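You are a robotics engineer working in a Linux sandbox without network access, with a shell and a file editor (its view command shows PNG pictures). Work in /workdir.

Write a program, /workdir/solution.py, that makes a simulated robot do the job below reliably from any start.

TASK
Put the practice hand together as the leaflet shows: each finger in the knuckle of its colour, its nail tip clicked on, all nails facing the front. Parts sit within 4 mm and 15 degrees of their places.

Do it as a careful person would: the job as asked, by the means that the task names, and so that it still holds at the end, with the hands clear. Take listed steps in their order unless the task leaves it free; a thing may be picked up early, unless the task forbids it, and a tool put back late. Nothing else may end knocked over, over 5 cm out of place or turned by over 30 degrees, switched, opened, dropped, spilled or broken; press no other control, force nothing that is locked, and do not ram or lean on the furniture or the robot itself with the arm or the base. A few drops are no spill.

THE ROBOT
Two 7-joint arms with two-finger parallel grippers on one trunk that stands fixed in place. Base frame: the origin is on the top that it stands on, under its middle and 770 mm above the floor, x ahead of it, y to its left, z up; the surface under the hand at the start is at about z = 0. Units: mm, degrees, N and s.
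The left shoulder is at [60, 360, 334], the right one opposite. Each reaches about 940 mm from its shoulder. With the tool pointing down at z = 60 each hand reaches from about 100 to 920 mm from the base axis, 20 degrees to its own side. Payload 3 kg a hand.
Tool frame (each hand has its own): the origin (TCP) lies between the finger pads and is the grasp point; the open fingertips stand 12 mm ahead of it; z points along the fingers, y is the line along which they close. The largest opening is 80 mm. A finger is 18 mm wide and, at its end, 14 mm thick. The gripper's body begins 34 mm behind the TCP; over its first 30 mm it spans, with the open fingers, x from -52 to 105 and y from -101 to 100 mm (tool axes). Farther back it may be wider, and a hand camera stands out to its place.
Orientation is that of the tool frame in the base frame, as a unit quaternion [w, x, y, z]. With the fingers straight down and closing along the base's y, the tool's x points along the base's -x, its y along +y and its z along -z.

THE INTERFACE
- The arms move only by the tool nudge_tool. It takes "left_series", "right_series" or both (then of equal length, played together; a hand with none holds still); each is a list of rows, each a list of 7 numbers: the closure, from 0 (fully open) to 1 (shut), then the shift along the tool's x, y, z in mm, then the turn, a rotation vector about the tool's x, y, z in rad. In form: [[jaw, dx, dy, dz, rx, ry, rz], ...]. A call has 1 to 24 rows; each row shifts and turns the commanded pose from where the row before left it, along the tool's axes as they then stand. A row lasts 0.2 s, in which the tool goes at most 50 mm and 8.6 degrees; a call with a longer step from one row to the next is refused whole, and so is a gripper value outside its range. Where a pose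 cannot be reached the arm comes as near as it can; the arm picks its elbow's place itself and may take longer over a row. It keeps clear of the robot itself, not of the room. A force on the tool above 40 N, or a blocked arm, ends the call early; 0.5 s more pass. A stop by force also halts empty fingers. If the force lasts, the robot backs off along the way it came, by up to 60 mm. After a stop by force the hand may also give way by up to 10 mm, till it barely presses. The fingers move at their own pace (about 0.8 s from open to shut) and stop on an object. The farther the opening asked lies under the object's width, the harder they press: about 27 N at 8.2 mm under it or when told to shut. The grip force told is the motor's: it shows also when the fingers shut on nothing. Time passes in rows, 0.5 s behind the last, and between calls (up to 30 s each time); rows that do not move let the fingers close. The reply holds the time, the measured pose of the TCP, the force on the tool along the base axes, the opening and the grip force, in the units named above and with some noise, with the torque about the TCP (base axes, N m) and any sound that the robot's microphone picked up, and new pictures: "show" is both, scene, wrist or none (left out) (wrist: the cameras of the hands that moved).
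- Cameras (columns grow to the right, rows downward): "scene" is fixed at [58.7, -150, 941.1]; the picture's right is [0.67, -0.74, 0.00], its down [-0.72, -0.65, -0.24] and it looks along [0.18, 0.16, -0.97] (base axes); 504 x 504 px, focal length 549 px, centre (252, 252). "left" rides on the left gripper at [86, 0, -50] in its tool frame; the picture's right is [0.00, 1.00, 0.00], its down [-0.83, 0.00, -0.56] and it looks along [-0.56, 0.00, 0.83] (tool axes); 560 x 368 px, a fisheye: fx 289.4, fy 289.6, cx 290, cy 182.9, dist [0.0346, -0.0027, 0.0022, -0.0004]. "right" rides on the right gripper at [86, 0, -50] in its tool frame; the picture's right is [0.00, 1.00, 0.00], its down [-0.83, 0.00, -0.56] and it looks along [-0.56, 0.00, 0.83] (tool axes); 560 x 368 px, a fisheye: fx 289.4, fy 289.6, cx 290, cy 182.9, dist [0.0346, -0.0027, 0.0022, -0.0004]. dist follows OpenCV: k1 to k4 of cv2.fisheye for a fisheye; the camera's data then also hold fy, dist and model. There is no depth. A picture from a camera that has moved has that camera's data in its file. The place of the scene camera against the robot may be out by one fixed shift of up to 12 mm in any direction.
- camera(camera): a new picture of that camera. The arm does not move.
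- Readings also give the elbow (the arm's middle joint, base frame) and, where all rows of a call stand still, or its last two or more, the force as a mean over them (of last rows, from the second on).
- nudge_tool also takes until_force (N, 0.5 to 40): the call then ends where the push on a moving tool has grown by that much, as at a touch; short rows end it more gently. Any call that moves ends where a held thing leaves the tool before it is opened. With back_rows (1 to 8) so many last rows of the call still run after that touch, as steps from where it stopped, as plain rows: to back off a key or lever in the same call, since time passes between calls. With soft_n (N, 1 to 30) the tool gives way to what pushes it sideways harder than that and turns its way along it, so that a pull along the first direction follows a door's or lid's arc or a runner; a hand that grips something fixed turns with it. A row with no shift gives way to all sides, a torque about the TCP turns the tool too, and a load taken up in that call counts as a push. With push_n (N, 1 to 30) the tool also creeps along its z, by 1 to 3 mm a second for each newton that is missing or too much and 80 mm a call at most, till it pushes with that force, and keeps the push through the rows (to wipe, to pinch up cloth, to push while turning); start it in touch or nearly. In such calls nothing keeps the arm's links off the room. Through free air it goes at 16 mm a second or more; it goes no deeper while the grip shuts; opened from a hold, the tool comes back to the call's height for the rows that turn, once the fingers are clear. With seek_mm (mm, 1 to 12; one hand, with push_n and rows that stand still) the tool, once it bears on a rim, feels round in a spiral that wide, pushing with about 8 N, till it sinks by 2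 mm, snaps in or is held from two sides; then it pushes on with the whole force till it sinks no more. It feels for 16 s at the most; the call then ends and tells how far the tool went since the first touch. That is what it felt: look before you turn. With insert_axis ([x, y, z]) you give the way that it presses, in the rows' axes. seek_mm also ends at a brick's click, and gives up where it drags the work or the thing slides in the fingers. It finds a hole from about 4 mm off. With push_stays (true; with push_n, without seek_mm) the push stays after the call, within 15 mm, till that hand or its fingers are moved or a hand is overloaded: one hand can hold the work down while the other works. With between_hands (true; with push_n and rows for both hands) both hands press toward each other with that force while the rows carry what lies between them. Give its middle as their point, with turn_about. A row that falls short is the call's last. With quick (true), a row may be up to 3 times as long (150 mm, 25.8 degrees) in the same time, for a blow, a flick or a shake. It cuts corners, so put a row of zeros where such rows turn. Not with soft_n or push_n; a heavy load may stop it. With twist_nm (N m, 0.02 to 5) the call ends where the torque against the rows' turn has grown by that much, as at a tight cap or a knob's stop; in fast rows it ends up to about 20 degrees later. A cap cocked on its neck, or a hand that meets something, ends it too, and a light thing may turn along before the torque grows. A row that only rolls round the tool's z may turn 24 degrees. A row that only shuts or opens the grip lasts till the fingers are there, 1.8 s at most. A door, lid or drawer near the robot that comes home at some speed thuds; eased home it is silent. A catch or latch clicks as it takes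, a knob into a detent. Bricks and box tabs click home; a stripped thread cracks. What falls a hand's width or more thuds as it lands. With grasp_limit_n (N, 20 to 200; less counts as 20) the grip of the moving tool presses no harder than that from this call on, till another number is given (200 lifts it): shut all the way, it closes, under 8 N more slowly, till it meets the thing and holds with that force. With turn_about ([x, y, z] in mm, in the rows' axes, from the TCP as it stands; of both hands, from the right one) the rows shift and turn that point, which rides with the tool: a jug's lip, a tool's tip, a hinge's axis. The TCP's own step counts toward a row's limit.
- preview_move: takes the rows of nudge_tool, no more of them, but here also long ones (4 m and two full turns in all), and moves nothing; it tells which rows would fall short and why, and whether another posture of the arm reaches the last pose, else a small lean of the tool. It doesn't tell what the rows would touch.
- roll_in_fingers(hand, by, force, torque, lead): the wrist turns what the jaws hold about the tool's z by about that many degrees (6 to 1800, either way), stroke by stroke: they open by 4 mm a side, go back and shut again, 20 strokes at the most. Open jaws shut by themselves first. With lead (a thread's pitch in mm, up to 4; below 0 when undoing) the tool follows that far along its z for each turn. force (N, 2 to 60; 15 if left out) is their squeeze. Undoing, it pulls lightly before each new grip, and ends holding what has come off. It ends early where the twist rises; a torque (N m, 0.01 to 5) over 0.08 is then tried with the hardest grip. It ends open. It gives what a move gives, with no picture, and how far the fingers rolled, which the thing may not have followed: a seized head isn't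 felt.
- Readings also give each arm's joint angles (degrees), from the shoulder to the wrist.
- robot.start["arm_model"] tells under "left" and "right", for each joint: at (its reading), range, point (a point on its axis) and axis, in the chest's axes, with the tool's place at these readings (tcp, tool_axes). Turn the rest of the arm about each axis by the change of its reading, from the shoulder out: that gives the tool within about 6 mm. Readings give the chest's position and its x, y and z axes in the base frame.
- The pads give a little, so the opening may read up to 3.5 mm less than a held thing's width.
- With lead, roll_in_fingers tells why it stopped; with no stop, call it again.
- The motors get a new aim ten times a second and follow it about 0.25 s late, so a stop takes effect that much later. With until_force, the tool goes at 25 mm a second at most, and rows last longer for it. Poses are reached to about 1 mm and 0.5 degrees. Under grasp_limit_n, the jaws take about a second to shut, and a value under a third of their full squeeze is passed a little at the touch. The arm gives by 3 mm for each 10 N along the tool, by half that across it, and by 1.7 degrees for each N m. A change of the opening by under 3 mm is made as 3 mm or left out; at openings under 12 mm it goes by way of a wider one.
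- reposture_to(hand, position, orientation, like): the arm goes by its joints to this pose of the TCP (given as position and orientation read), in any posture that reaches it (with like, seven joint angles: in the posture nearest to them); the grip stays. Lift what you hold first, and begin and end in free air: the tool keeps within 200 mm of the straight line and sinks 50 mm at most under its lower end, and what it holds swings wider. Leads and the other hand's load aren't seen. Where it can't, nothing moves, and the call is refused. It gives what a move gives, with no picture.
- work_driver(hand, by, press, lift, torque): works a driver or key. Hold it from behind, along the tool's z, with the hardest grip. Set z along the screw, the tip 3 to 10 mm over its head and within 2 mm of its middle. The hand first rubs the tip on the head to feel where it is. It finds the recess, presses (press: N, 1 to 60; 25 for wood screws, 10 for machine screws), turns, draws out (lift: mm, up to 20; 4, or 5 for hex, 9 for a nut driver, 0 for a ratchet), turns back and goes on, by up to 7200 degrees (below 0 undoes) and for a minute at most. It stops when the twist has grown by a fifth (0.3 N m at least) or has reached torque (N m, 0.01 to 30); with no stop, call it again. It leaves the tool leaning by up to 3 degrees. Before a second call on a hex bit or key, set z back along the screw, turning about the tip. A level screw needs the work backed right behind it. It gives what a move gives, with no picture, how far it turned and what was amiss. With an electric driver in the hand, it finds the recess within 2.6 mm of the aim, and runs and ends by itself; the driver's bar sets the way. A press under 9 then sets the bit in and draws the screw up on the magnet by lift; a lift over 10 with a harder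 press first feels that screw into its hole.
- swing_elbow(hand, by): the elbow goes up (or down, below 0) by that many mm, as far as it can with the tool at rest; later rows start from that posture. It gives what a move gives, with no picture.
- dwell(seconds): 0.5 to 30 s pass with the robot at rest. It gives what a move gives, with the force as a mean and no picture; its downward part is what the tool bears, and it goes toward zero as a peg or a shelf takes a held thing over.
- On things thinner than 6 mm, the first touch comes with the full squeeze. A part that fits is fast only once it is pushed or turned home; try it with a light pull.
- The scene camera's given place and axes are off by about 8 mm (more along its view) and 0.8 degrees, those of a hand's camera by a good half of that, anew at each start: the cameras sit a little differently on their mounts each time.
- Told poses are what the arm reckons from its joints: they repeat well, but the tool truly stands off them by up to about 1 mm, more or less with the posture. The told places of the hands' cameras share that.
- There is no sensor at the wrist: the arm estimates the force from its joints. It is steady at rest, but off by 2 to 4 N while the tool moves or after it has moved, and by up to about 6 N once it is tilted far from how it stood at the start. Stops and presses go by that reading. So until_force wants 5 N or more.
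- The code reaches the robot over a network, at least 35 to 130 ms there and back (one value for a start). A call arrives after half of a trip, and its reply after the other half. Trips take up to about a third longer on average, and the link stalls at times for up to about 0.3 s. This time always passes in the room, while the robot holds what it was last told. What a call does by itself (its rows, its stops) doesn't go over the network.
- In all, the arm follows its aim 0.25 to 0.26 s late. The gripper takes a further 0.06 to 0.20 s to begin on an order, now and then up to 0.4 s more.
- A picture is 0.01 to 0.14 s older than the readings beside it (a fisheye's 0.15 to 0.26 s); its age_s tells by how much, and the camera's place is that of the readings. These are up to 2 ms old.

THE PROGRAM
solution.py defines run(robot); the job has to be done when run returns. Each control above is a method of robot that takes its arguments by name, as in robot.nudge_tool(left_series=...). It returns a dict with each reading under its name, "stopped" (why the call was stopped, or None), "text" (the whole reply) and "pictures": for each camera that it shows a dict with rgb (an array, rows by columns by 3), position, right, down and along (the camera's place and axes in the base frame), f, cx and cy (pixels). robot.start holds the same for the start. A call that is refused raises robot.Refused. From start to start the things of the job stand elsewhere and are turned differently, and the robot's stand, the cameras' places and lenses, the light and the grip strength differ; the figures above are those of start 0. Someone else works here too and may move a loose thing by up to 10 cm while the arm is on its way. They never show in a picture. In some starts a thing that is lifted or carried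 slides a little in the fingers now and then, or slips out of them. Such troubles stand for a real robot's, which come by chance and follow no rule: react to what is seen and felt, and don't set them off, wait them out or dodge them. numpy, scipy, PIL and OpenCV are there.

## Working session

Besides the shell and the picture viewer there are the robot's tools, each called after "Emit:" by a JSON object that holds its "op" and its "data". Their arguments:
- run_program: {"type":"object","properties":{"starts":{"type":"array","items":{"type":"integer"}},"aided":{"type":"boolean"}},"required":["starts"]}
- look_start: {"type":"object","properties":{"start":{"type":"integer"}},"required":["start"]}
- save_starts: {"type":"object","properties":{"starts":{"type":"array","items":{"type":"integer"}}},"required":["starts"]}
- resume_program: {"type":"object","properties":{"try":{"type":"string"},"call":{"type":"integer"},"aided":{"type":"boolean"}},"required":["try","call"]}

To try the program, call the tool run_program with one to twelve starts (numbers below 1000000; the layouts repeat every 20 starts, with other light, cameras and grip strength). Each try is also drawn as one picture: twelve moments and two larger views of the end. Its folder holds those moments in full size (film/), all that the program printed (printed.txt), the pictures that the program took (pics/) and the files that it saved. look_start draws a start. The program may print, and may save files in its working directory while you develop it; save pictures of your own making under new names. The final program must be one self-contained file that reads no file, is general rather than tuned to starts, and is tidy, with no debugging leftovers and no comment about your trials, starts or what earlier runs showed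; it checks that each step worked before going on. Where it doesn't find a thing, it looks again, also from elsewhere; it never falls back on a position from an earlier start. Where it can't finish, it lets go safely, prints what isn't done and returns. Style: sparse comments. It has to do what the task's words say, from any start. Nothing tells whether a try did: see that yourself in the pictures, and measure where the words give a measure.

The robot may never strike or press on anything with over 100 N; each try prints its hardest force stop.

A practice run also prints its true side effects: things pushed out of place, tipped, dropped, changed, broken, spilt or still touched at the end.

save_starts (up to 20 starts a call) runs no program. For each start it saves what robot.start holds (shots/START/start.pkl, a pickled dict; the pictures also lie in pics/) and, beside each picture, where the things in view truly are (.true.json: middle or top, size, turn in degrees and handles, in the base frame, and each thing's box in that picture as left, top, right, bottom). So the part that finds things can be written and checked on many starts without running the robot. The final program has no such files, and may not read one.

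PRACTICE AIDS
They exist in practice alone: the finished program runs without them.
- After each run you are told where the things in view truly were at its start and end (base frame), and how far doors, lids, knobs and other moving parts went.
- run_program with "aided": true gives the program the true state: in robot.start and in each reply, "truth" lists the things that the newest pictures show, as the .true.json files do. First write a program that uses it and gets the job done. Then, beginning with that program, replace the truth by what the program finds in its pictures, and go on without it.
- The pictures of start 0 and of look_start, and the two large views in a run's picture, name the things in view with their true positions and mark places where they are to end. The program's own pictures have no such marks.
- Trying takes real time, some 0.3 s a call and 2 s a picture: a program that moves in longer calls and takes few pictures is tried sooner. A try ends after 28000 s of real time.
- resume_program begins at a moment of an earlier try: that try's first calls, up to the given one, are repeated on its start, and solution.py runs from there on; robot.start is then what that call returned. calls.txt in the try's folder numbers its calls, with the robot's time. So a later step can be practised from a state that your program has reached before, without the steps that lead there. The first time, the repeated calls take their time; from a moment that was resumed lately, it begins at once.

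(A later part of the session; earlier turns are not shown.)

```bash
cd /workdir; cat src/e_room.py src/f_plan.py
```

```text
# The room: what stands where, and safe ways through it.

Route = namedtuple("Route", "cost arm q poses last_q")
REST = np.radians([30, -28, -50, 106, 0, 85, -30])
LINK_ROOM, TOOL_ROOM = 25, 10
FREE_SPACE = np.array([770, 700, 900])


def joint_steps(a, b, size):
    return np.linspace(a, b, 2 + int(np.abs((b - a) * (1, 1, 1, 1, 0.6, 0.6, 0.4)).max() / size))[1:]


class Room:
    def __init__(self, robot):
        self.setbacks = 0
        self.arms = [Arm(robot, "left"), Arm(robot, "right")]
        self.hand = Thing("practice hand", hand_shape())
        self.block = Thing("finger block", plate_shape(20))
        self.board = Thing("nail tip board", plate_shape(12))
        self.pins = Thing("pins", pins_shape())
        self.leaflet = Thing("leaflet", leaflet_shape())
        self.bases = [self.hand, self.block, self.board]
        self.fingers = [Part(digit, False) for digit in DIGITS]
        self.tips = [Part(digit, True) for digit in DIGITS]
        self.parts = self.fingers + self.tips
        self.unseen = {thing: Thing(thing.name, Shape([Piece(OTHER, box(x, y, (0, 265)))], 40), Pose())
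                       for thing, x, y in ((self.hand, (190, 420), (-170, 170)),
                                           (self.leaflet, (420, 800), (-420, 420)))}
        self.columns = [Thing("arm", Shape([Piece(OTHER, lathe([(0, 85), (40, 75), (330, 68)]))], 40),
                              shift(*arm.chain.shoulder[:2])) for arm in self.arms]
        self.random = np.random.default_rng(0)
        self.posts = np.array([(5, 0, 50, 70), (40, 0, 120, 35)] + [(12 - 0.18 * z, 0, z, 25) for z in range(130, 900, 30)])

    def other(self, arm):
        return self.arms[arm is self.arms[0]]

    def whim(self):
        """A random cost that grows with the setbacks, so that a plan that failed is not chosen again and again."""
        return self.setbacks / 2 * self.random.random()

    def things(self, *but):
        """All that is known to stand in the room."""
        names = [t.name for t in (*but, *(arm.load for arm in self.arms)) if t]
        return [t for t in (*self.bases, self.leaflet, *self.parts) if t.pose and t.name not in names]

    def obstacles(self, *but):
        """The known things, and the spaces where tall things that are not found yet may stand."""
        spaces = [space for t, space in self.unseen.items() if t.pose is None and t not in but]
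        return self.things(*but) + spaces + ([self.pins] if self.pins.pose and self.board not in but else [])

    def floor(self, point):
        """The height of the table or the base under a point."""
        feet = [(base.shape.pieces[0], base.pose.inv([(*point[:2], 6)])) for base in self.bases]
        return max([0] + [foot.corners[:, 2].max() for foot, below in feet if foot.gap(below)[0] < 0])

    def clearance(self, part):
        return part.lowest - self.floor(part.centre)

    def room_gap(self, tools, things, limit=40.0):
        """The free distance from grippers and parts to the table and the things."""
        for tool in tools:
            limit = min(limit, tool.lowest)
            for thing in things:
                limit = thing.gap(tool, limit) if limit > 0 else limit
        return limit

    def arm_gap(self, arm, q, other_q):
        """How much more room than it needs an arm in a posture has to the robot itself and the tall things."""
        other = self.other(arm)
        mine, theirs = arm.chain.spheres(q), other.chain.spheres(other_q)
        moving, radii = mine[TRUNK_LINKS:], LINK_RADII[TRUNK_LINKS:]
        balls = np.vstack([np.c_[theirs, LINK_RADII], self.posts])
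        avoided = np.vstack([balls + (0, 0, 0, LINK_ROOM - TOOL_ROOM),
                             *(np.r_[part.centre, part.shape.radius] for part in self.parts if part.seated and part.pose)])
        gaps = [(np.linalg.norm(moving[:, None] - avoided[:, :3], axis=2) - radii[:, None] - avoided[:, 3]).min()]
        own = np.linalg.norm(mine[FOREARM:, None] - mine[:TRUNK_LINKS], axis=2) - LINK_RADII[:TRUNK_LINKS]
        gaps.append((own.min(1) - LINK_RADII[FOREARM:]).min() - LINK_ROOM + TOOL_ROOM)
        balls = np.vstack([balls, np.c_[mine, LINK_RADII][:TRUNK_LINKS + 2]])
        gripper = arm.gripper(arm.chain.pose(q), 40)
        gaps.append((gripper.shape.tree.query(gripper.pose.inv(balls[:, :3]))[0] - balls[:, 3]).min())
        reach = np.vstack([np.abs(moving) + radii[:, None], np.abs(gripper.pose(gripper.shape.corners))])
        gaps += [(FREE_SPACE - reach).min(), (moving[:, 2] - radii).min(), gripper.pose.p[0] - 80]
        for thing in [other.gripper(other.chain.pose(other_q), 40)] + self.obstacles(self.block, self.board, *self.parts):
            gaps.append((thing.shape.gap(thing.pose.inv(moving)) - radii).min())
        return min(gaps) - TOOL_ROOM

    def route(self, arm, poses, other_q=REST):
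        """The best posture from which the arm can pass through the poses, given the other arm's posture."""
        way = [p for a, b in zip(poses[::-1], poses[-2::-1]) for p in between(a, b, 50, 15)]
        best = None
        for cost, q in arm.chain.postures(poses[-1])[:8]:
            if best and best.cost < cost:
                break
            gap = self.arm_gap(arm, q, other_q)
            path = arm.chain.follow(q, way) if gap > 0 else None
            if path is not None:
                gap = min([gap] + [self.arm_gap(arm, step, other_q) for step in path[::-2]])
                cost += max(0, 1 - gap / 25) + self.whim()
                if gap > 0 and (not best or cost < best.cost):
                    best = Route(cost, arm, ([q] + path)[-1], poses, q)
        return best

    def raised(self, pose, below, way=Z):
        """The pose moved one way till the gripper, and what hangs below it, clear all that stands on the table."""
        tops = [t.pose(t.shape.corners)[:, 2].max() for t in self.obstacles(self.leaflet)]
        lowest = min(pose(gripper_shape(40).corners)[:, 2].min(), pose((0, 0, below))[2])
        return Pose(pose.p + way / way[2] * max(0, max(tops) + 30 - lowest), pose.R)

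    def checker(self, arm, margin, *ends):
        """A test whether postures keep the margin, or as much of it as the arm has now and at the ends."""
        def gaps(q):
            tools = arm.tools(arm.chain.pose(q))
            return np.array([self.arm_gap(arm, q, other.q), self.room_gap(tools, things, margin) - margin])

        other = self.other(arm)
        things = self.obstacles() + other.tools(other.pose)
        least = np.min([(0, 0), *map(gaps, (arm.q, *ends))], axis=0) - 1
        return lambda postures: all((gaps(q) >= least).all() for q in postures)

    def travel(self, route):
        """Brings the arm to the first pose of a route, in the route's posture."""
        arm, goal = route.arm, route.poses[0]
        path = arm.chain.follow(arm.q, between(arm.aim, goal, 20, 5))
        if path and np.abs(path[-1] - route.q).max() < 0.15 and self.checker(arm, 28, path[-1])(path):
            return arm.go(goal)
        self.rise(arm)
        for _ in range(4):
            way = self.joint_path(arm, route.q)
            steps = [q for a, b in zip(way, way[1:]) for q in joint_steps(a, b, 0.7)]
            if all(arm.swing(q, arm.chain.pose(q)) for q in steps[:-1]) and arm.swing(route.q, goal):
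                return
        raise Trouble(f"the {arm.side} arm does not take the posture asked")

    def rise(self, arm):
        """Lifts the tool over all that stands on the table, as far as the arm has room."""
        is_clear = self.checker(arm, 10)
        for pose in between(arm.aim, self.raised(arm.aim, arm.overhang), 30)[::-1]:
            path = arm.chain.follow(arm.q, between(arm.aim, pose))
            if norm(pose.p - arm.aim.p) > 5 and path and is_clear(path):
                return arm.go(pose, settle=0)

    def joint_path(self, arm, goal):
        """Postures from the present one to the goal: the direct way, else the shortest of a few detours."""
        def joined(a, b):
            return is_clear(joint_steps(a, b, 0.05))

        def shortened(way):
            skip = next(i for i in range(len(way) - 1, 0, -1) if i == 1 or joined(way[0], way[i]))
            return way[:1] + (shortened(way[skip:]) if skip < len(way) - 1 else way[skip:])

        def length(way):
            steps = np.vstack([way[0], *(joint_steps(a, b, 0.1) for a, b in zip(way, way[1:]))])
            return np.linalg.norm(np.diff(np.c_[steps, arm.chain.forward(steps)[0] / 150], axis=0), axis=1).sum()

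        for margin in (20, 10):
            is_clear = self.checker(arm, margin, goal)
            if joined(arm.q, goal):
                return [arm.q, goal]
            ways = [shortened(way) for way in itertools.islice(self.detours(arm, goal, joined), 5)]
            if ways:
                return min(ways, key=length)
        raise Trouble(f"the {arm.side} arm finds no clear way")

    def detours(self, arm, goal, joined):
        """Grows ways at random from the present posture and from the goal; yields those that meet."""
        trees = [[arm.q]], [[goal]]
        for attempt in range(400):
            mine, theirs = trees[attempt % 2], trees[1 - attempt % 2]
            way = mine[self.random.integers(len(mine))]
            if attempt % 6 < 4:
                pose = arm.chain.pose(way[-1])
                pose.p += np.maximum(70 * Z + min(5 * attempt, 80) * self.random.normal(size=3), (-200, -200, 0))
                q = arm.chain.converge(pose, way[-1][None], 12)[0][0]
            else:
                q = np.where(self.random.random(7) < 0.5, way[-1], REST if attempt % 12 > 9 else theirs[0][0])
            if arm.chain.slack(q) > -0.05 and joined(way[-1], q):
                mine.append(way + [q])
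                rest = next((rest for rest in [theirs[0], theirs[-1]][:len(theirs)] if joined(q, rest[-1])), None)
                if rest:
                    yield (way + [q] + rest[::-1])[::-1 if attempt % 2 else 1]

    def park(self, arm):
        if np.abs(arm.q - REST).max() > 0.2:
            self.travel(Route(0, arm, REST, [arm.chain.pose(REST)], REST))

    def park_both(self):
        for arm in self.arms:
            try:
                self.park(arm)
            except Trouble as trouble:
                print(trouble)

    def take_over(self, route):
        """Parks the other arm and travels."""
        self.park(self.other(route.arm))
        self.travel(route)


# Planning: where to look from, how to take hold and where to hand over.

Grasp = namedtuple("Grasp", "cost pose opening")
Pick = namedtuple("Pick", "cost route grasp")
Handover = namedtuple("Handover", "cost giving taking grasp")
HOVER, JAW_ROOM, STAGGER = 36.0, 12.0, 23.5


def axial_grasps(part, height):
    """Grasps that take a part from its top, closing about front to back. The camera should see a tip's nail."""
    def grasp(side, skew, lean):
        cost = ((skew - 24) / 30) ** 2 if part.is_tip else (skew / 40) ** 2
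        cost += 0.04 * abs(fan) * (side * fan < 0) + abs(lean) / 10
        pose = shift(z=height) @ turn(Z, 90 + side * (90 - skew)) @ DOWN @ turn(Y, side * lean)
        return Grasp(cost, pose, 2 * part.radius + JAW_ROOM)

    fan = part.digit.fan
    leans = (0, 15 * np.sign(fan)) if abs(fan) > 20 else (0,)
    return sorted(itertools.starmap(grasp, itertools.product((-1, 1), (0, 18, -18, 36, -36), leans)),
                  key=lambda grasp: grasp.cost)


def from_above(part, height, opening, skew, lean, roll=0, aside=0):
    """A tool pose on a lying part; unskewed, it closes across the part with the camera toward its foot."""
    down = -part.pose.R[2]
    across = unit(np.cross(Z, down))
    pose = Pose(height * Z + aside * across[1] * across, np.c_[np.cross(across, down), across, down])
    pose = pose @ turn(Z, skew) @ turn(Y, lean) @ turn(X, roll)
    fingertips = pose(box((-9.5, 9.5), (-opening / 2 - 14.5, opening / 2 + 14.5), (11.5,)))
    lift = ((fingertips @ down).max() - (part.shape.corners @ down).max() + 2) / (pose.R[:, 2] @ down)
    return backed(pose, max(0, lift)) if lift < 9 else None


def cross_grasps(part):
    """Grasps on a lying part that leave its top free for the other gripper."""
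    opening = 2 * part.radius + JAW_ROOM
    ways = [(0, -12, 0), (0, 0, 0.3), (0, -22, 0.3), (180, 12, 0.3), (180, 22, 0.5)]
    grasps = [Grasp(cost + abs(roll) / 15, from_above(part, part.top_hold - STAGGER - abs(lean) / 10, opening,
                                                      skew, lean, roll), opening)
              for skew, lean, cost in ways for roll in (0, 6, -6)]
    return [grasp for grasp in grasps if grasp.pose]


def moving_grasps(part):
    """Grasps that only serve to move a part: from any side, leaning, askew, or by the ends of a short one."""
    if part.standing:
        return [Grasp(abs(lean) / 30, shift(z=part.deep_hold) @ turn(Z, yaw) @ DOWN @ turn(Y, lean),
                      2 * part.radius + JAW_ROOM) for yaw in range(0, 360, 30) for lean in (0, 15, -15, 30, -30)]
    ways = [(skew, part.length / 2 + off * (part.length / 2 + 3), 0, 2 * part.radius + JAW_ROOM + 0.5 * abs(skew),
             abs(skew) / 30 + abs(off)) for skew in (0, 15, -15, 30, -30) for off in (0, -0.6, 0.6, -1, 1)]
    ends, toward_nail = part.shape.corners[:, 2], -0.45 * part.radius * part.is_tip
    if np.ptp(ends) < 62:
        ways += [(90 + skew, part.shape.centre[2], toward_nail, np.ptp(ends) + JAW_ROOM, 0.5 + abs(skew) / 20)
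                 for skew in (0, 12, -12)]
    grasps = [Grasp(cost + abs(lean) / 30, from_above(part, height, opening, skew + flip, lean, aside=aside), opening)
              for skew, height, aside, opening, cost in ways for flip in (0, 180) for lean in range(-32, 33, 8)]
    return sorted((grasp for grasp in grasps if grasp.pose), key=lambda grasp: grasp.cost)


def cheapest(options):
    return min(filter(None, options), key=lambda option: option[0], default=None)


class Planner(Room):
    def hidden(self, eye, points, things):
        """The share of the points that things hide from an eye."""
        rays, distance = unit(points - eye), np.linalg.norm(points - eye, axis=1)
        hits = [piece.hit(t.pose.inv(eye), rays @ t.pose.R) for t in things for piece in t.shape.pieces]
        return np.mean(np.min(hits + [distance], axis=0) < distance - 2)

    def viewpoints(self, target, distance, arms=None, across=np.zeros(3)):
        """Routes on which free arms look at a target from two sides, if possible across a direction."""
        options = []
        for arm, yaw in itertools.product([arm for arm in arms or self.arms if not arm.load], range(0, 360, 30)):
            for farther, pitch in ((0, 15), (0, 0), (30, 15), (30, 0), (60, 0)):
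                axes = turn(Z, yaw) @ DOWN @ turn(Y, pitch)
                pose = Pose(target - axes(arm.camera.pose((0, 0, distance + farther))), axes.R)
                if self.room_gap(arm.tools(pose), self.obstacles(), 30) >= 30:
                    route = self.route(arm, [pose])
                    if route:
                        hidden = self.hidden(pose(arm.camera.pose.p), target + SIDES[::9] * 8, self.things(*self.parts))
                        cost = route.cost + 2 * hidden + 3 * (pose.R[:, 0] @ across) ** 2 + farther / 20 + self.whim()
                        options.append((cost, yaw, route))
                        break
        chosen = []
        for _, yaw, route in sorted(options, key=lambda option: option[0]):
            if len(chosen) < 2 and all(abs((yaw - other + 180) % 360 - 180) > 80 for other, _ in chosen):
                chosen.append((yaw, route))
        return sorted((route for _, route in chosen), key=lambda route: (route.arm.side, route.q[6]))

    def approach(self, arm, part, pose, grasp, hover):
        """A route down to a part at a pose, with the jaws opened round it."""
        def gap(poses):
            return self.room_gap([arm.gripper(p, grasp.opening) for p in poses], self.obstacles(part), 8)

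        tool = pose @ grasp.pose
        low, below = backed(tool, hover), grasp.pose.inv(part.shape.corners)[:, 2].max()
        tightest = gap([tool, backed(tool, hover / 2), low])
        if tightest < 0.5 or not self.route(arm, [low, tool]):
            return None
        entries = [self.raised(low, below), self.raised(low, below, -tool.R[:, 2]), Pose(low.p + 50 * Z, low.R),
                   backed(low, 40)]
        for cost, high in zip((0, 0, 0.6, 1), entries):
            route = gap(between(low, high)) > min(7, tightest) and self.route(arm, [high, low, tool])
            if route:
                return route._replace(cost=route.cost + cost + (8 - tightest) / 8 + self.whim())

    def picks(self, part, grasps):
        """All ways to pick up a part with these grasps, cheapest first."""
        routes = [(self.approach(arm, part, part.pose, grasp, HOVER), grasp) for grasp in grasps for arm in self.arms]
        return sorted((Pick(route.cost + grasp.cost, route, grasp) for route, grasp in routes if route),
                      key=lambda pick: pick.cost)

    def place_route(self, arm, part, grasp):
        seat = self.hand.pose @ part.seat
        route = self.approach(arm, part, seat, grasp, part.travel + 20)
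        if route:
            mouth = seat(lathe([(1 + TOP_PEG * part.is_tip, 6)], 8))
            eye = (seat @ shift(z=part.travel + 5) @ grasp.pose)(arm.camera.pose.p)
            return route._replace(cost=route.cost + 3 * self.hidden(eye, mouth, self.things(part)))

    def plan(self, part):
        return self.plan_standing(part) if part.standing else self.plan_lying(part)

    def plan_standing(self, part):
        """The best pick after which the same arm can put a standing part in."""
        best = None
        for pick in self.picks(part, axial_grasps(part, part.deep_hold)):
            place = (not best or pick.cost < best.cost) and self.place_route(pick.route.arm, part, pick.grasp)
            if place:
                best = cheapest([best, pick._replace(cost=pick.cost + place.cost)])
        return best

    def plan_lying(self, part):
        """The best pick of a lying part after which the other arm can take it over."""
        def first(arm):
            for pick in [pick for pick in picks if pick.route.arm is arm][:4]:
                handover = self.plan_handover(arm, part, pick.grasp.pose.inv)
                if handover:
                    return pick._replace(cost=pick.cost + handover.cost)

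        picks = self.picks(part, cross_grasps(part))
        return cheapest(map(first, self.arms))

    def plan_handover(self, giver, part, hold):
        """Where the other arm takes a part by its top out of the giver's grasp."""
        taker, holding = self.other(giver), giver.gripper(hold.inv, 2 * part.radius)
        grasps = []
        for grasp in axial_grasps(part, part.top_hold):
            gap = min(holding.gap(taker.gripper(backed(grasp.pose, d), grasp.opening), 3) for d in (0, 20))
            place = gap > 0.8 and self.place_route(taker, part, grasp)
            if place:
                grasps.append(grasp._replace(cost=grasp.cost + place.cost + (3 - gap) / 3))
        grasps.sort(key=lambda grasp: grasp.cost)
        side, back = np.sign(giver.chain.shoulder[1]), -hold.inv.R[:, 2]
        giver_up = turn(Z, -90 - np.degrees(np.arctan2(back[1], back[0])))
        meetings = [(abs(slant - 45) / 40 + abs(heading) / 50 + abs(spin) / 50 + abs(x - 400) / 200 + z / 300 - 0.9,
                     shift(x, 0, z) @ turn(Z, 90 * (1 + side) + heading) @ turn(X, -slant) @ turn(Z, spin) @ giver_up)
                    for slant in (45, 25, 65) for heading in (0, 35, -35) for spin in (0, 35, -35)
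                    for x in (330, 400, 470) for z in (270, 330)]
        best = None
        for cost, place in sorted(meetings, key=lambda meeting: meeting[0]):
            if not grasps or best and best.cost < cost + grasps[0].cost + 1:
                break
            tool = place @ hold.inv
            if self.room_gap([giver.gripper(tool, 40), part.at(place)], self.obstacles(part), 25) < 25:
                continue
            giving = self.route(giver, [backed(tool, 50), tool])
            for grasp in grasps[:4] if giving else []:
                tool = place @ grasp.pose
                if self.room_gap([taker.gripper(tool, 40)], self.obstacles(part), 25) >= 25:
                    taking = self.route(taker, [backed(tool, 90), backed(tool, HOVER), tool], giving.last_q)
                    if taking and self.arm_gap(giver, giving.q, taking.last_q) > 0:
                        total = cost + grasp.cost + giving.cost + taking.cost + self.whim()
                        best = cheapest([best, Handover(total, giving, taking, grasp)])
        return best

    def clearings(self, arm, part, grasp):
        """Routes on which an arm can set a part down in the open: upright if held by its top, else lying."""
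        def drop(pose):
            return max(0, part.at(pose).lowest - arm.gripper(pose @ grasp.pose, grasp.opening).lowest + 1)

        held = DOWN @ grasp.pose.inv
        level = Z if held.R[2, 2] > 0.8 else unit(held.R[:, 2] * (1, 1, 0))
        held = Pose(R=Rotation.align_vectors([level], [held.R[:, 2]])[0].as_matrix()) @ held
        pose = min((turn(level, roll) @ held for roll in sorted(range(-32, 33, 8), key=abs)), key=drop)
        pose = shift(*-pose(part.shape.centre)[:2], 0.5 + drop(pose) - part.at(pose).lowest) @ pose
        grid = np.array([(x, y, 10) for x in range(260, 480, 30) for y in range(-330, 331, 30)], float)
        room = np.min([t.shape.tree.query(t.pose.inv(grid))[0] - 60 * (t in (self.hand, self.leaflet))
                       for t in self.things(part)], axis=0)
        for spot in grid[np.argsort(-np.minimum(room, 70) + np.abs(grid[:, 1]) / 50)[:12]]:
            for heading in self.random.permutation(range(0, 360, 45)):
                route = self.approach(arm, part, shift(*spot[:2]) @ turn(Z, heading) @ pose, grasp, HOVER)
                if route:
                    yield route

    def plan_shove(self, part):
        """A route on which shut jaws push a lying part to where it can be gripped, if possible by its foot."""
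        axis = unit(part.pose.R[:, 2] * (1, 1, 0))
        for side in sorted(range(-135, 181, 45), key=lambda side: abs(side) / 150 + side % 90 / 45 + self.whim()):
            way = turn(Z, side)(axis)
            for distance in (20, 40, 70, 100):
                passed = [part.at(shift(*d * way[:2], 1.5) @ part.pose) for d in range(10, distance + 1, 10)]
                route = self.room_gap(passed, self.obstacles(part), 1) > -1 and self.push_route(part, way, distance)
                if not route:
                    break
                end = part.at(shift(z=-self.clearance(passed[-1])) @ passed[-1].pose)
                if self.picks(end, moving_grasps(end)[::5]):
                    return route

    def push_route(self, part, way, distance):
        """A route that pushes a part some distance one way: low, or sideways from over the edge of a base."""
        corners, across = part.pose(part.shape.corners), np.cross(Z, way)
        heights = [self.floor(part.centre) + 2]
        if abs(way @ part.pose.R[:, 2]) < 0.8:
            heights += [z for z in (13.5, 15.5) if heights[0] < z < corners[:, 2].max() - 2]
        for height, yaw, lean, quarter in itertools.product(heights, (0, 30, -30), (0, 15, -15, 30, -30), range(4)):
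            axes = Pose(R=np.c_[way, across, Z]) @ turn(Z, 90 * quarter + yaw) @ DOWN @ turn(Y, lean)
            fingertips = axes(box((-9.5, 9.5), (-14.5, 14.5), (-8.5, 11.5)))
            behind = (way * ((corners @ way).min() - (fingertips @ way).max() - 4) + across * (across @ part.centre)
                      + Z * (height - fingertips[:, 2].min()))
            for aside in (0, 5, -5):
                start, end = (Pose(behind + aside * across + d * way, axes.R) for d in (0, distance + 4))
                grippers = [self.arms[0].gripper(p, 0) for p in (start, *between(start, end, 15), backed(end, HOVER))]
                if self.room_gap(grippers, self.obstacles(part), 1) > 0.5:
                    downs = [self.approach(arm, part, start, Grasp(0, Pose(), 0), HOVER) for arm in self.arms]
                    route = cheapest(self.route(down.arm, [*down.poses, end, backed(end, HOVER)]) for down in downs if down)
                    if route:
                        return route
                    break
```

```bash
cd /workdir; cat src/g_survey.py
```

```text
# Finding out where everything is.

OVERVIEWS = [[(320, 0), (290, 230), (290, -230)], [(400, 130), (400, -130), (240, 0)], [(330, 330), (330, -330)]]
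SWEEPS = [*([(x, y) for y in range(-360, 361, 180)] for x in (290, 430, 170)),
          [(x, y) for y in (540, -540) for x in (230, 450)], [(520, 0), (560, 330), (560, -330)]]
MOUNTED = leeway(4, 0.6)
SLIDING = leeway((8, 8, 0.3), (0.1, 0.1, 5))
STEADY = leeway((1.5, 1.5, 0.02), (0.02, 0.02, 0.7), shift(z=110))
WOBBLING = leeway((0.8, 0.8, 0.4), (2, 2, 3), shift(z=-ROOT_PEG / 2))


def is_there(thing, views, others):
    """Tells whether the views show a thing's colours where it should be, or hardly show that place."""
    tests, poses = [(DARK, 100, 0.4)], [thing.pose]
    if isinstance(thing, Part):
        tests = [(SKIN, 100, 0.28), (thing.digit.colour, 20, 0.25)]
        poses = [thing.pose @ spot for spot in around(2)] if thing.is_tip else poses
    hits, areas = coverage(thing.shape, *stacked(poses), [Sight(view, others) for view in views])
    dbg('shares', thing.name, *[((hits[:, label] + trust) / (areas[:, label] + trust)).max() for label, trust, _ in tests])
    passed = [hits[:, label] + trust > least * (areas[:, label] + trust) for label, trust, least in tests]
    return np.all(passed, axis=0).any()


def close_views(point, views):
    """The views that show a point from near by, nearest first."""
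    def shows(view):
        pixel = view.project(point)
        return (np.abs(pixel - view.camera.size / 2) < view.camera.size / 2 - 35).all()

    near = [view for view in views if norm(view.eye.p - point) < 270 and shows(view)]
    return sorted(near, key=lambda view: norm(view.eye.p - point))


class Surveyor(Planner):
    surveyed = False

    def enough(self, met):
        """The share of edges that a fit has to meet: as given at first, less after setbacks."""
        return max(0.33, met - 0.04 * self.setbacks)

    def tour(self, routes):
        views = []
        for route in sorted(routes, key=lambda route: route.arm.side):
            try:
                self.take_over(route)
                views.append(route.arm.look())
            except Trouble as trouble:
                print(trouble)
        return views

    def look_at(self, targets, distance):
        return self.tour([route for target in targets for route in self.viewpoints(np.array(target), distance)])

    def follow_hand(self):
        for part in self.parts:
            if part.seated:
                part.pose = self.hand.pose @ part.seat

    def survey(self):
        """Finds all things anew; while a part is held, only the large ones."""
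        self.park_both()
        self.hand.pose = self.leaflet.pose = None
        views = []
        for places in OVERVIEWS:
            views += self.look_at([(x, y, 0) for x, y in places], 410)
            if self.locate_bases(views):
                break
        else:
            raise Trouble("the hand, the block and the board are not all to be seen")
        free_handed = not any(arm.load for arm in self.arms)
        routes = [route for arm in self.arms for route in self.viewpoints(self.hand.pose((0, 0, 130)), 210, [arm])]
        if free_handed:
            routes += self.viewpoints(self.block.pose((0, 0, 45)), 200) + self.viewpoints(self.board.pose((0, 0, 25)), 200)
        near = self.tour(routes)
        if not all(is_there(base, near, self.things(base)) for base in self.bases):
            raise Trouble("something was moved while looking")
        views += near
        self.calibrate(views)
        if free_handed:
            self.locate_parts(self.parts, views)
        self.locate_pins()
        self.surveyed = True
        dbg('survey', self, views)

    def locate_bases(self, views):
        poses = find_bases(self.bases, views)
        dbg('bases', list(poses))
        if len(poses) < len(self.bases):
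            return False
        hand, block, board = self.bases
        for base in self.bases:
            base.pose = poses[base.name]
        cameras = {view.camera: MOUNTED for view in views}
        refine_best([{}, {block: board.pose, board: block.pose}], {block: SLIDING, board: SLIDING, **cameras},
                    views, [], (12, 8, 4, 2))
        either_way = polished(hand, *stacked([hand.pose, hand.pose @ turn(Z, 180)]),
                              [Sight(view, []) for view in views], (4, 4, 0, 4, 0))
        dbg('either way', [match.score for match in either_way])
        hand.pose = max(either_way, key=lambda match: match.score).thing.pose
        met = refine({**dict.fromkeys(self.bases, SLIDING), **cameras}, views, [], (6, 4, 3, 2))
        dbg('bases met', met)
        self.follow_hand()
        self.leaflet.pose = find_leaflet(self.leaflet, views, self.things(self.leaflet)).get(self.leaflet.name)
        return True

    def calibrate(self, views):
        """Fits the cameras' places on the grippers together with the bases."""
        free = {**dict.fromkeys(self.bases, SLIDING), **{view.camera: MOUNTED for view in views}}
        others = self.things(*self.bases)
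        refine(free, views, others, (10, 6, 4))
        met = refine({**free, **dict.fromkeys(views, leeway(0.3, 0.06))}, views, others, (3, 2, 2))
        dbg('calibrated', met, [arm.camera.told.step_to(arm.camera.pose) * (1, 1, 1, 57, 57, 57) for arm in self.arms])
        self.follow_hand()

    def locate_pins(self):
        """The board looks alike both ways round; the tips that stand on its pins tell which way it lies."""
        feet = [tip.pose.p for tip in self.tips if tip.pose and tip.standing]
        for pose in (self.board.pose, self.board.pose @ turn(Z, 180)):
            as_before = self.pins.pose and (self.pins.pose.inv @ pose).angle < 45
            if as_before or feet and cKDTree(feet).query(pose(PINS))[0].min() < 4:
                self.pins.pose = pose
                return

    def locate_parts(self, parts, views):
        """Finds the parts that are not seen in their seats: from near by, and all over the table if some are missing."""
        missing = [part for part in parts
                   if not (part.seated and is_there(part, close_views(part.centre, views), self.things(part)))]
        decoys, visited, sweeps = list(self.columns), [], iter(SWEEPS)
        while missing:
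            poses = find_parts(missing, views, self.things(*missing) + decoys, self.bases)
            for part in missing:
                part.pose = poses.get(part.name)
            found, targets = [part for part in missing if part.pose], []
            for part in found:
                met = self.confirm(part, views)
                doubtful = met < 0.55 or len(close_views(part.centre, views)) < 2
                if doubtful and all(norm(part.centre - other) > 30 for other in visited):
                    targets.append(part.centre)
                elif met < self.enough(0.45):
                    decoys.append(part.at(poses[part.name]))
                else:
                    part.seated = False
                    missing.remove(part)
            dbg('parts', len(found), len(missing), len(targets))
            if found:
                visited += targets
                views += self.look_at(targets, 190)
            elif places := next(sweeps, None):
                views += self.look_at([(x, y, 0) for x, y in places], 270)
            else:
                break
        for part in missing:
            if not part.seated:
                part.pose = self.hand.pose @ part.seat @ shift(z=7 * part.is_tip)
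                if self.confirm(part, views) < 0.55:
                    part.pose = None
        self.follow_hand()

    def fit_resting(self, part, views):
        """Fits a part that stands upright, leans or lies."""
        floor = self.floor(part.centre) + 0.4
        foot = min((floor, floor + ROOT_PEG * (not part.is_tip)), key=lambda z: abs(z - part.pose.p[2]))
        if tilt(part.pose, Pose()) < 5 and abs(foot - part.pose.p[2]) < 4:
            part.pose = spun_like(shift(*part.pose(part.length * Z)[:2], foot), part.pose)
            return self.fit_part(part, leeway((3, 3, 0.1), (0.15, 0.15, 15)), views)
        if part.standing:
            return self.fit_part(part, leeway((3, 3, 1), (0.7, 0.7, 15)), views)
        up = unit(part.pose.R[2] * (1, 1, 0))
        middle = Pose(part.length / 2 * Z, np.c_[np.cross(up, Z), up, Z])
        return self.fit_part(part, leeway((3, 1, 3), (1.5, 8, 20), middle), views)

    def confirm(self, part, views):
        met = self.fit_resting(part, close_views(part.centre, views)[:3])
        if -3 < self.clearance(part) < 0 and not part.standing:
            part.pose = shift(z=-self.clearance(part)) @ part.pose
        dbg('confirm', part.name, met, part.centre.round())
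        return met

    def fit_part(self, part, spread, views):
        """Fits a part that is roughly known; tells the share of its edges that were met."""
        others = self.things(part)
        if part.is_tip:
            refine({part: spread}, views, others, (6, 4))
            sights = [Sight(view, others) for view in views]
            guesses = [{part: part.pose @ turn(Z, spin)} for spin in {0, nail_spin(part, sights)}]
            return refine_best(guesses, {part: spread}, views, others, (4, 3, 2), lambda: colour_fit(part, sights))
        slant = tilt(part.pose, Pose())
        pieces = 1 if slant < 5 else 2  # an upright finger's ring lies in shade
        body, rest = part.portion(0, pieces), part.portion(pieces, 4)
        for reach in (6, 3, 2):
            refine({body: spread}, views, [*others, rest.at(body.pose)], [reach])
        pegs = part.portion(2, 4 if slant > 72 else 3).at(body.pose)
        part.pose = read_turn(pegs, views, [*others, body], range(0, 360, 20))
        return refine({part: spread + leeway((1, 1, 0.5), (0.5, 0.5, 8))}, views, others, (2, 1.5))
```

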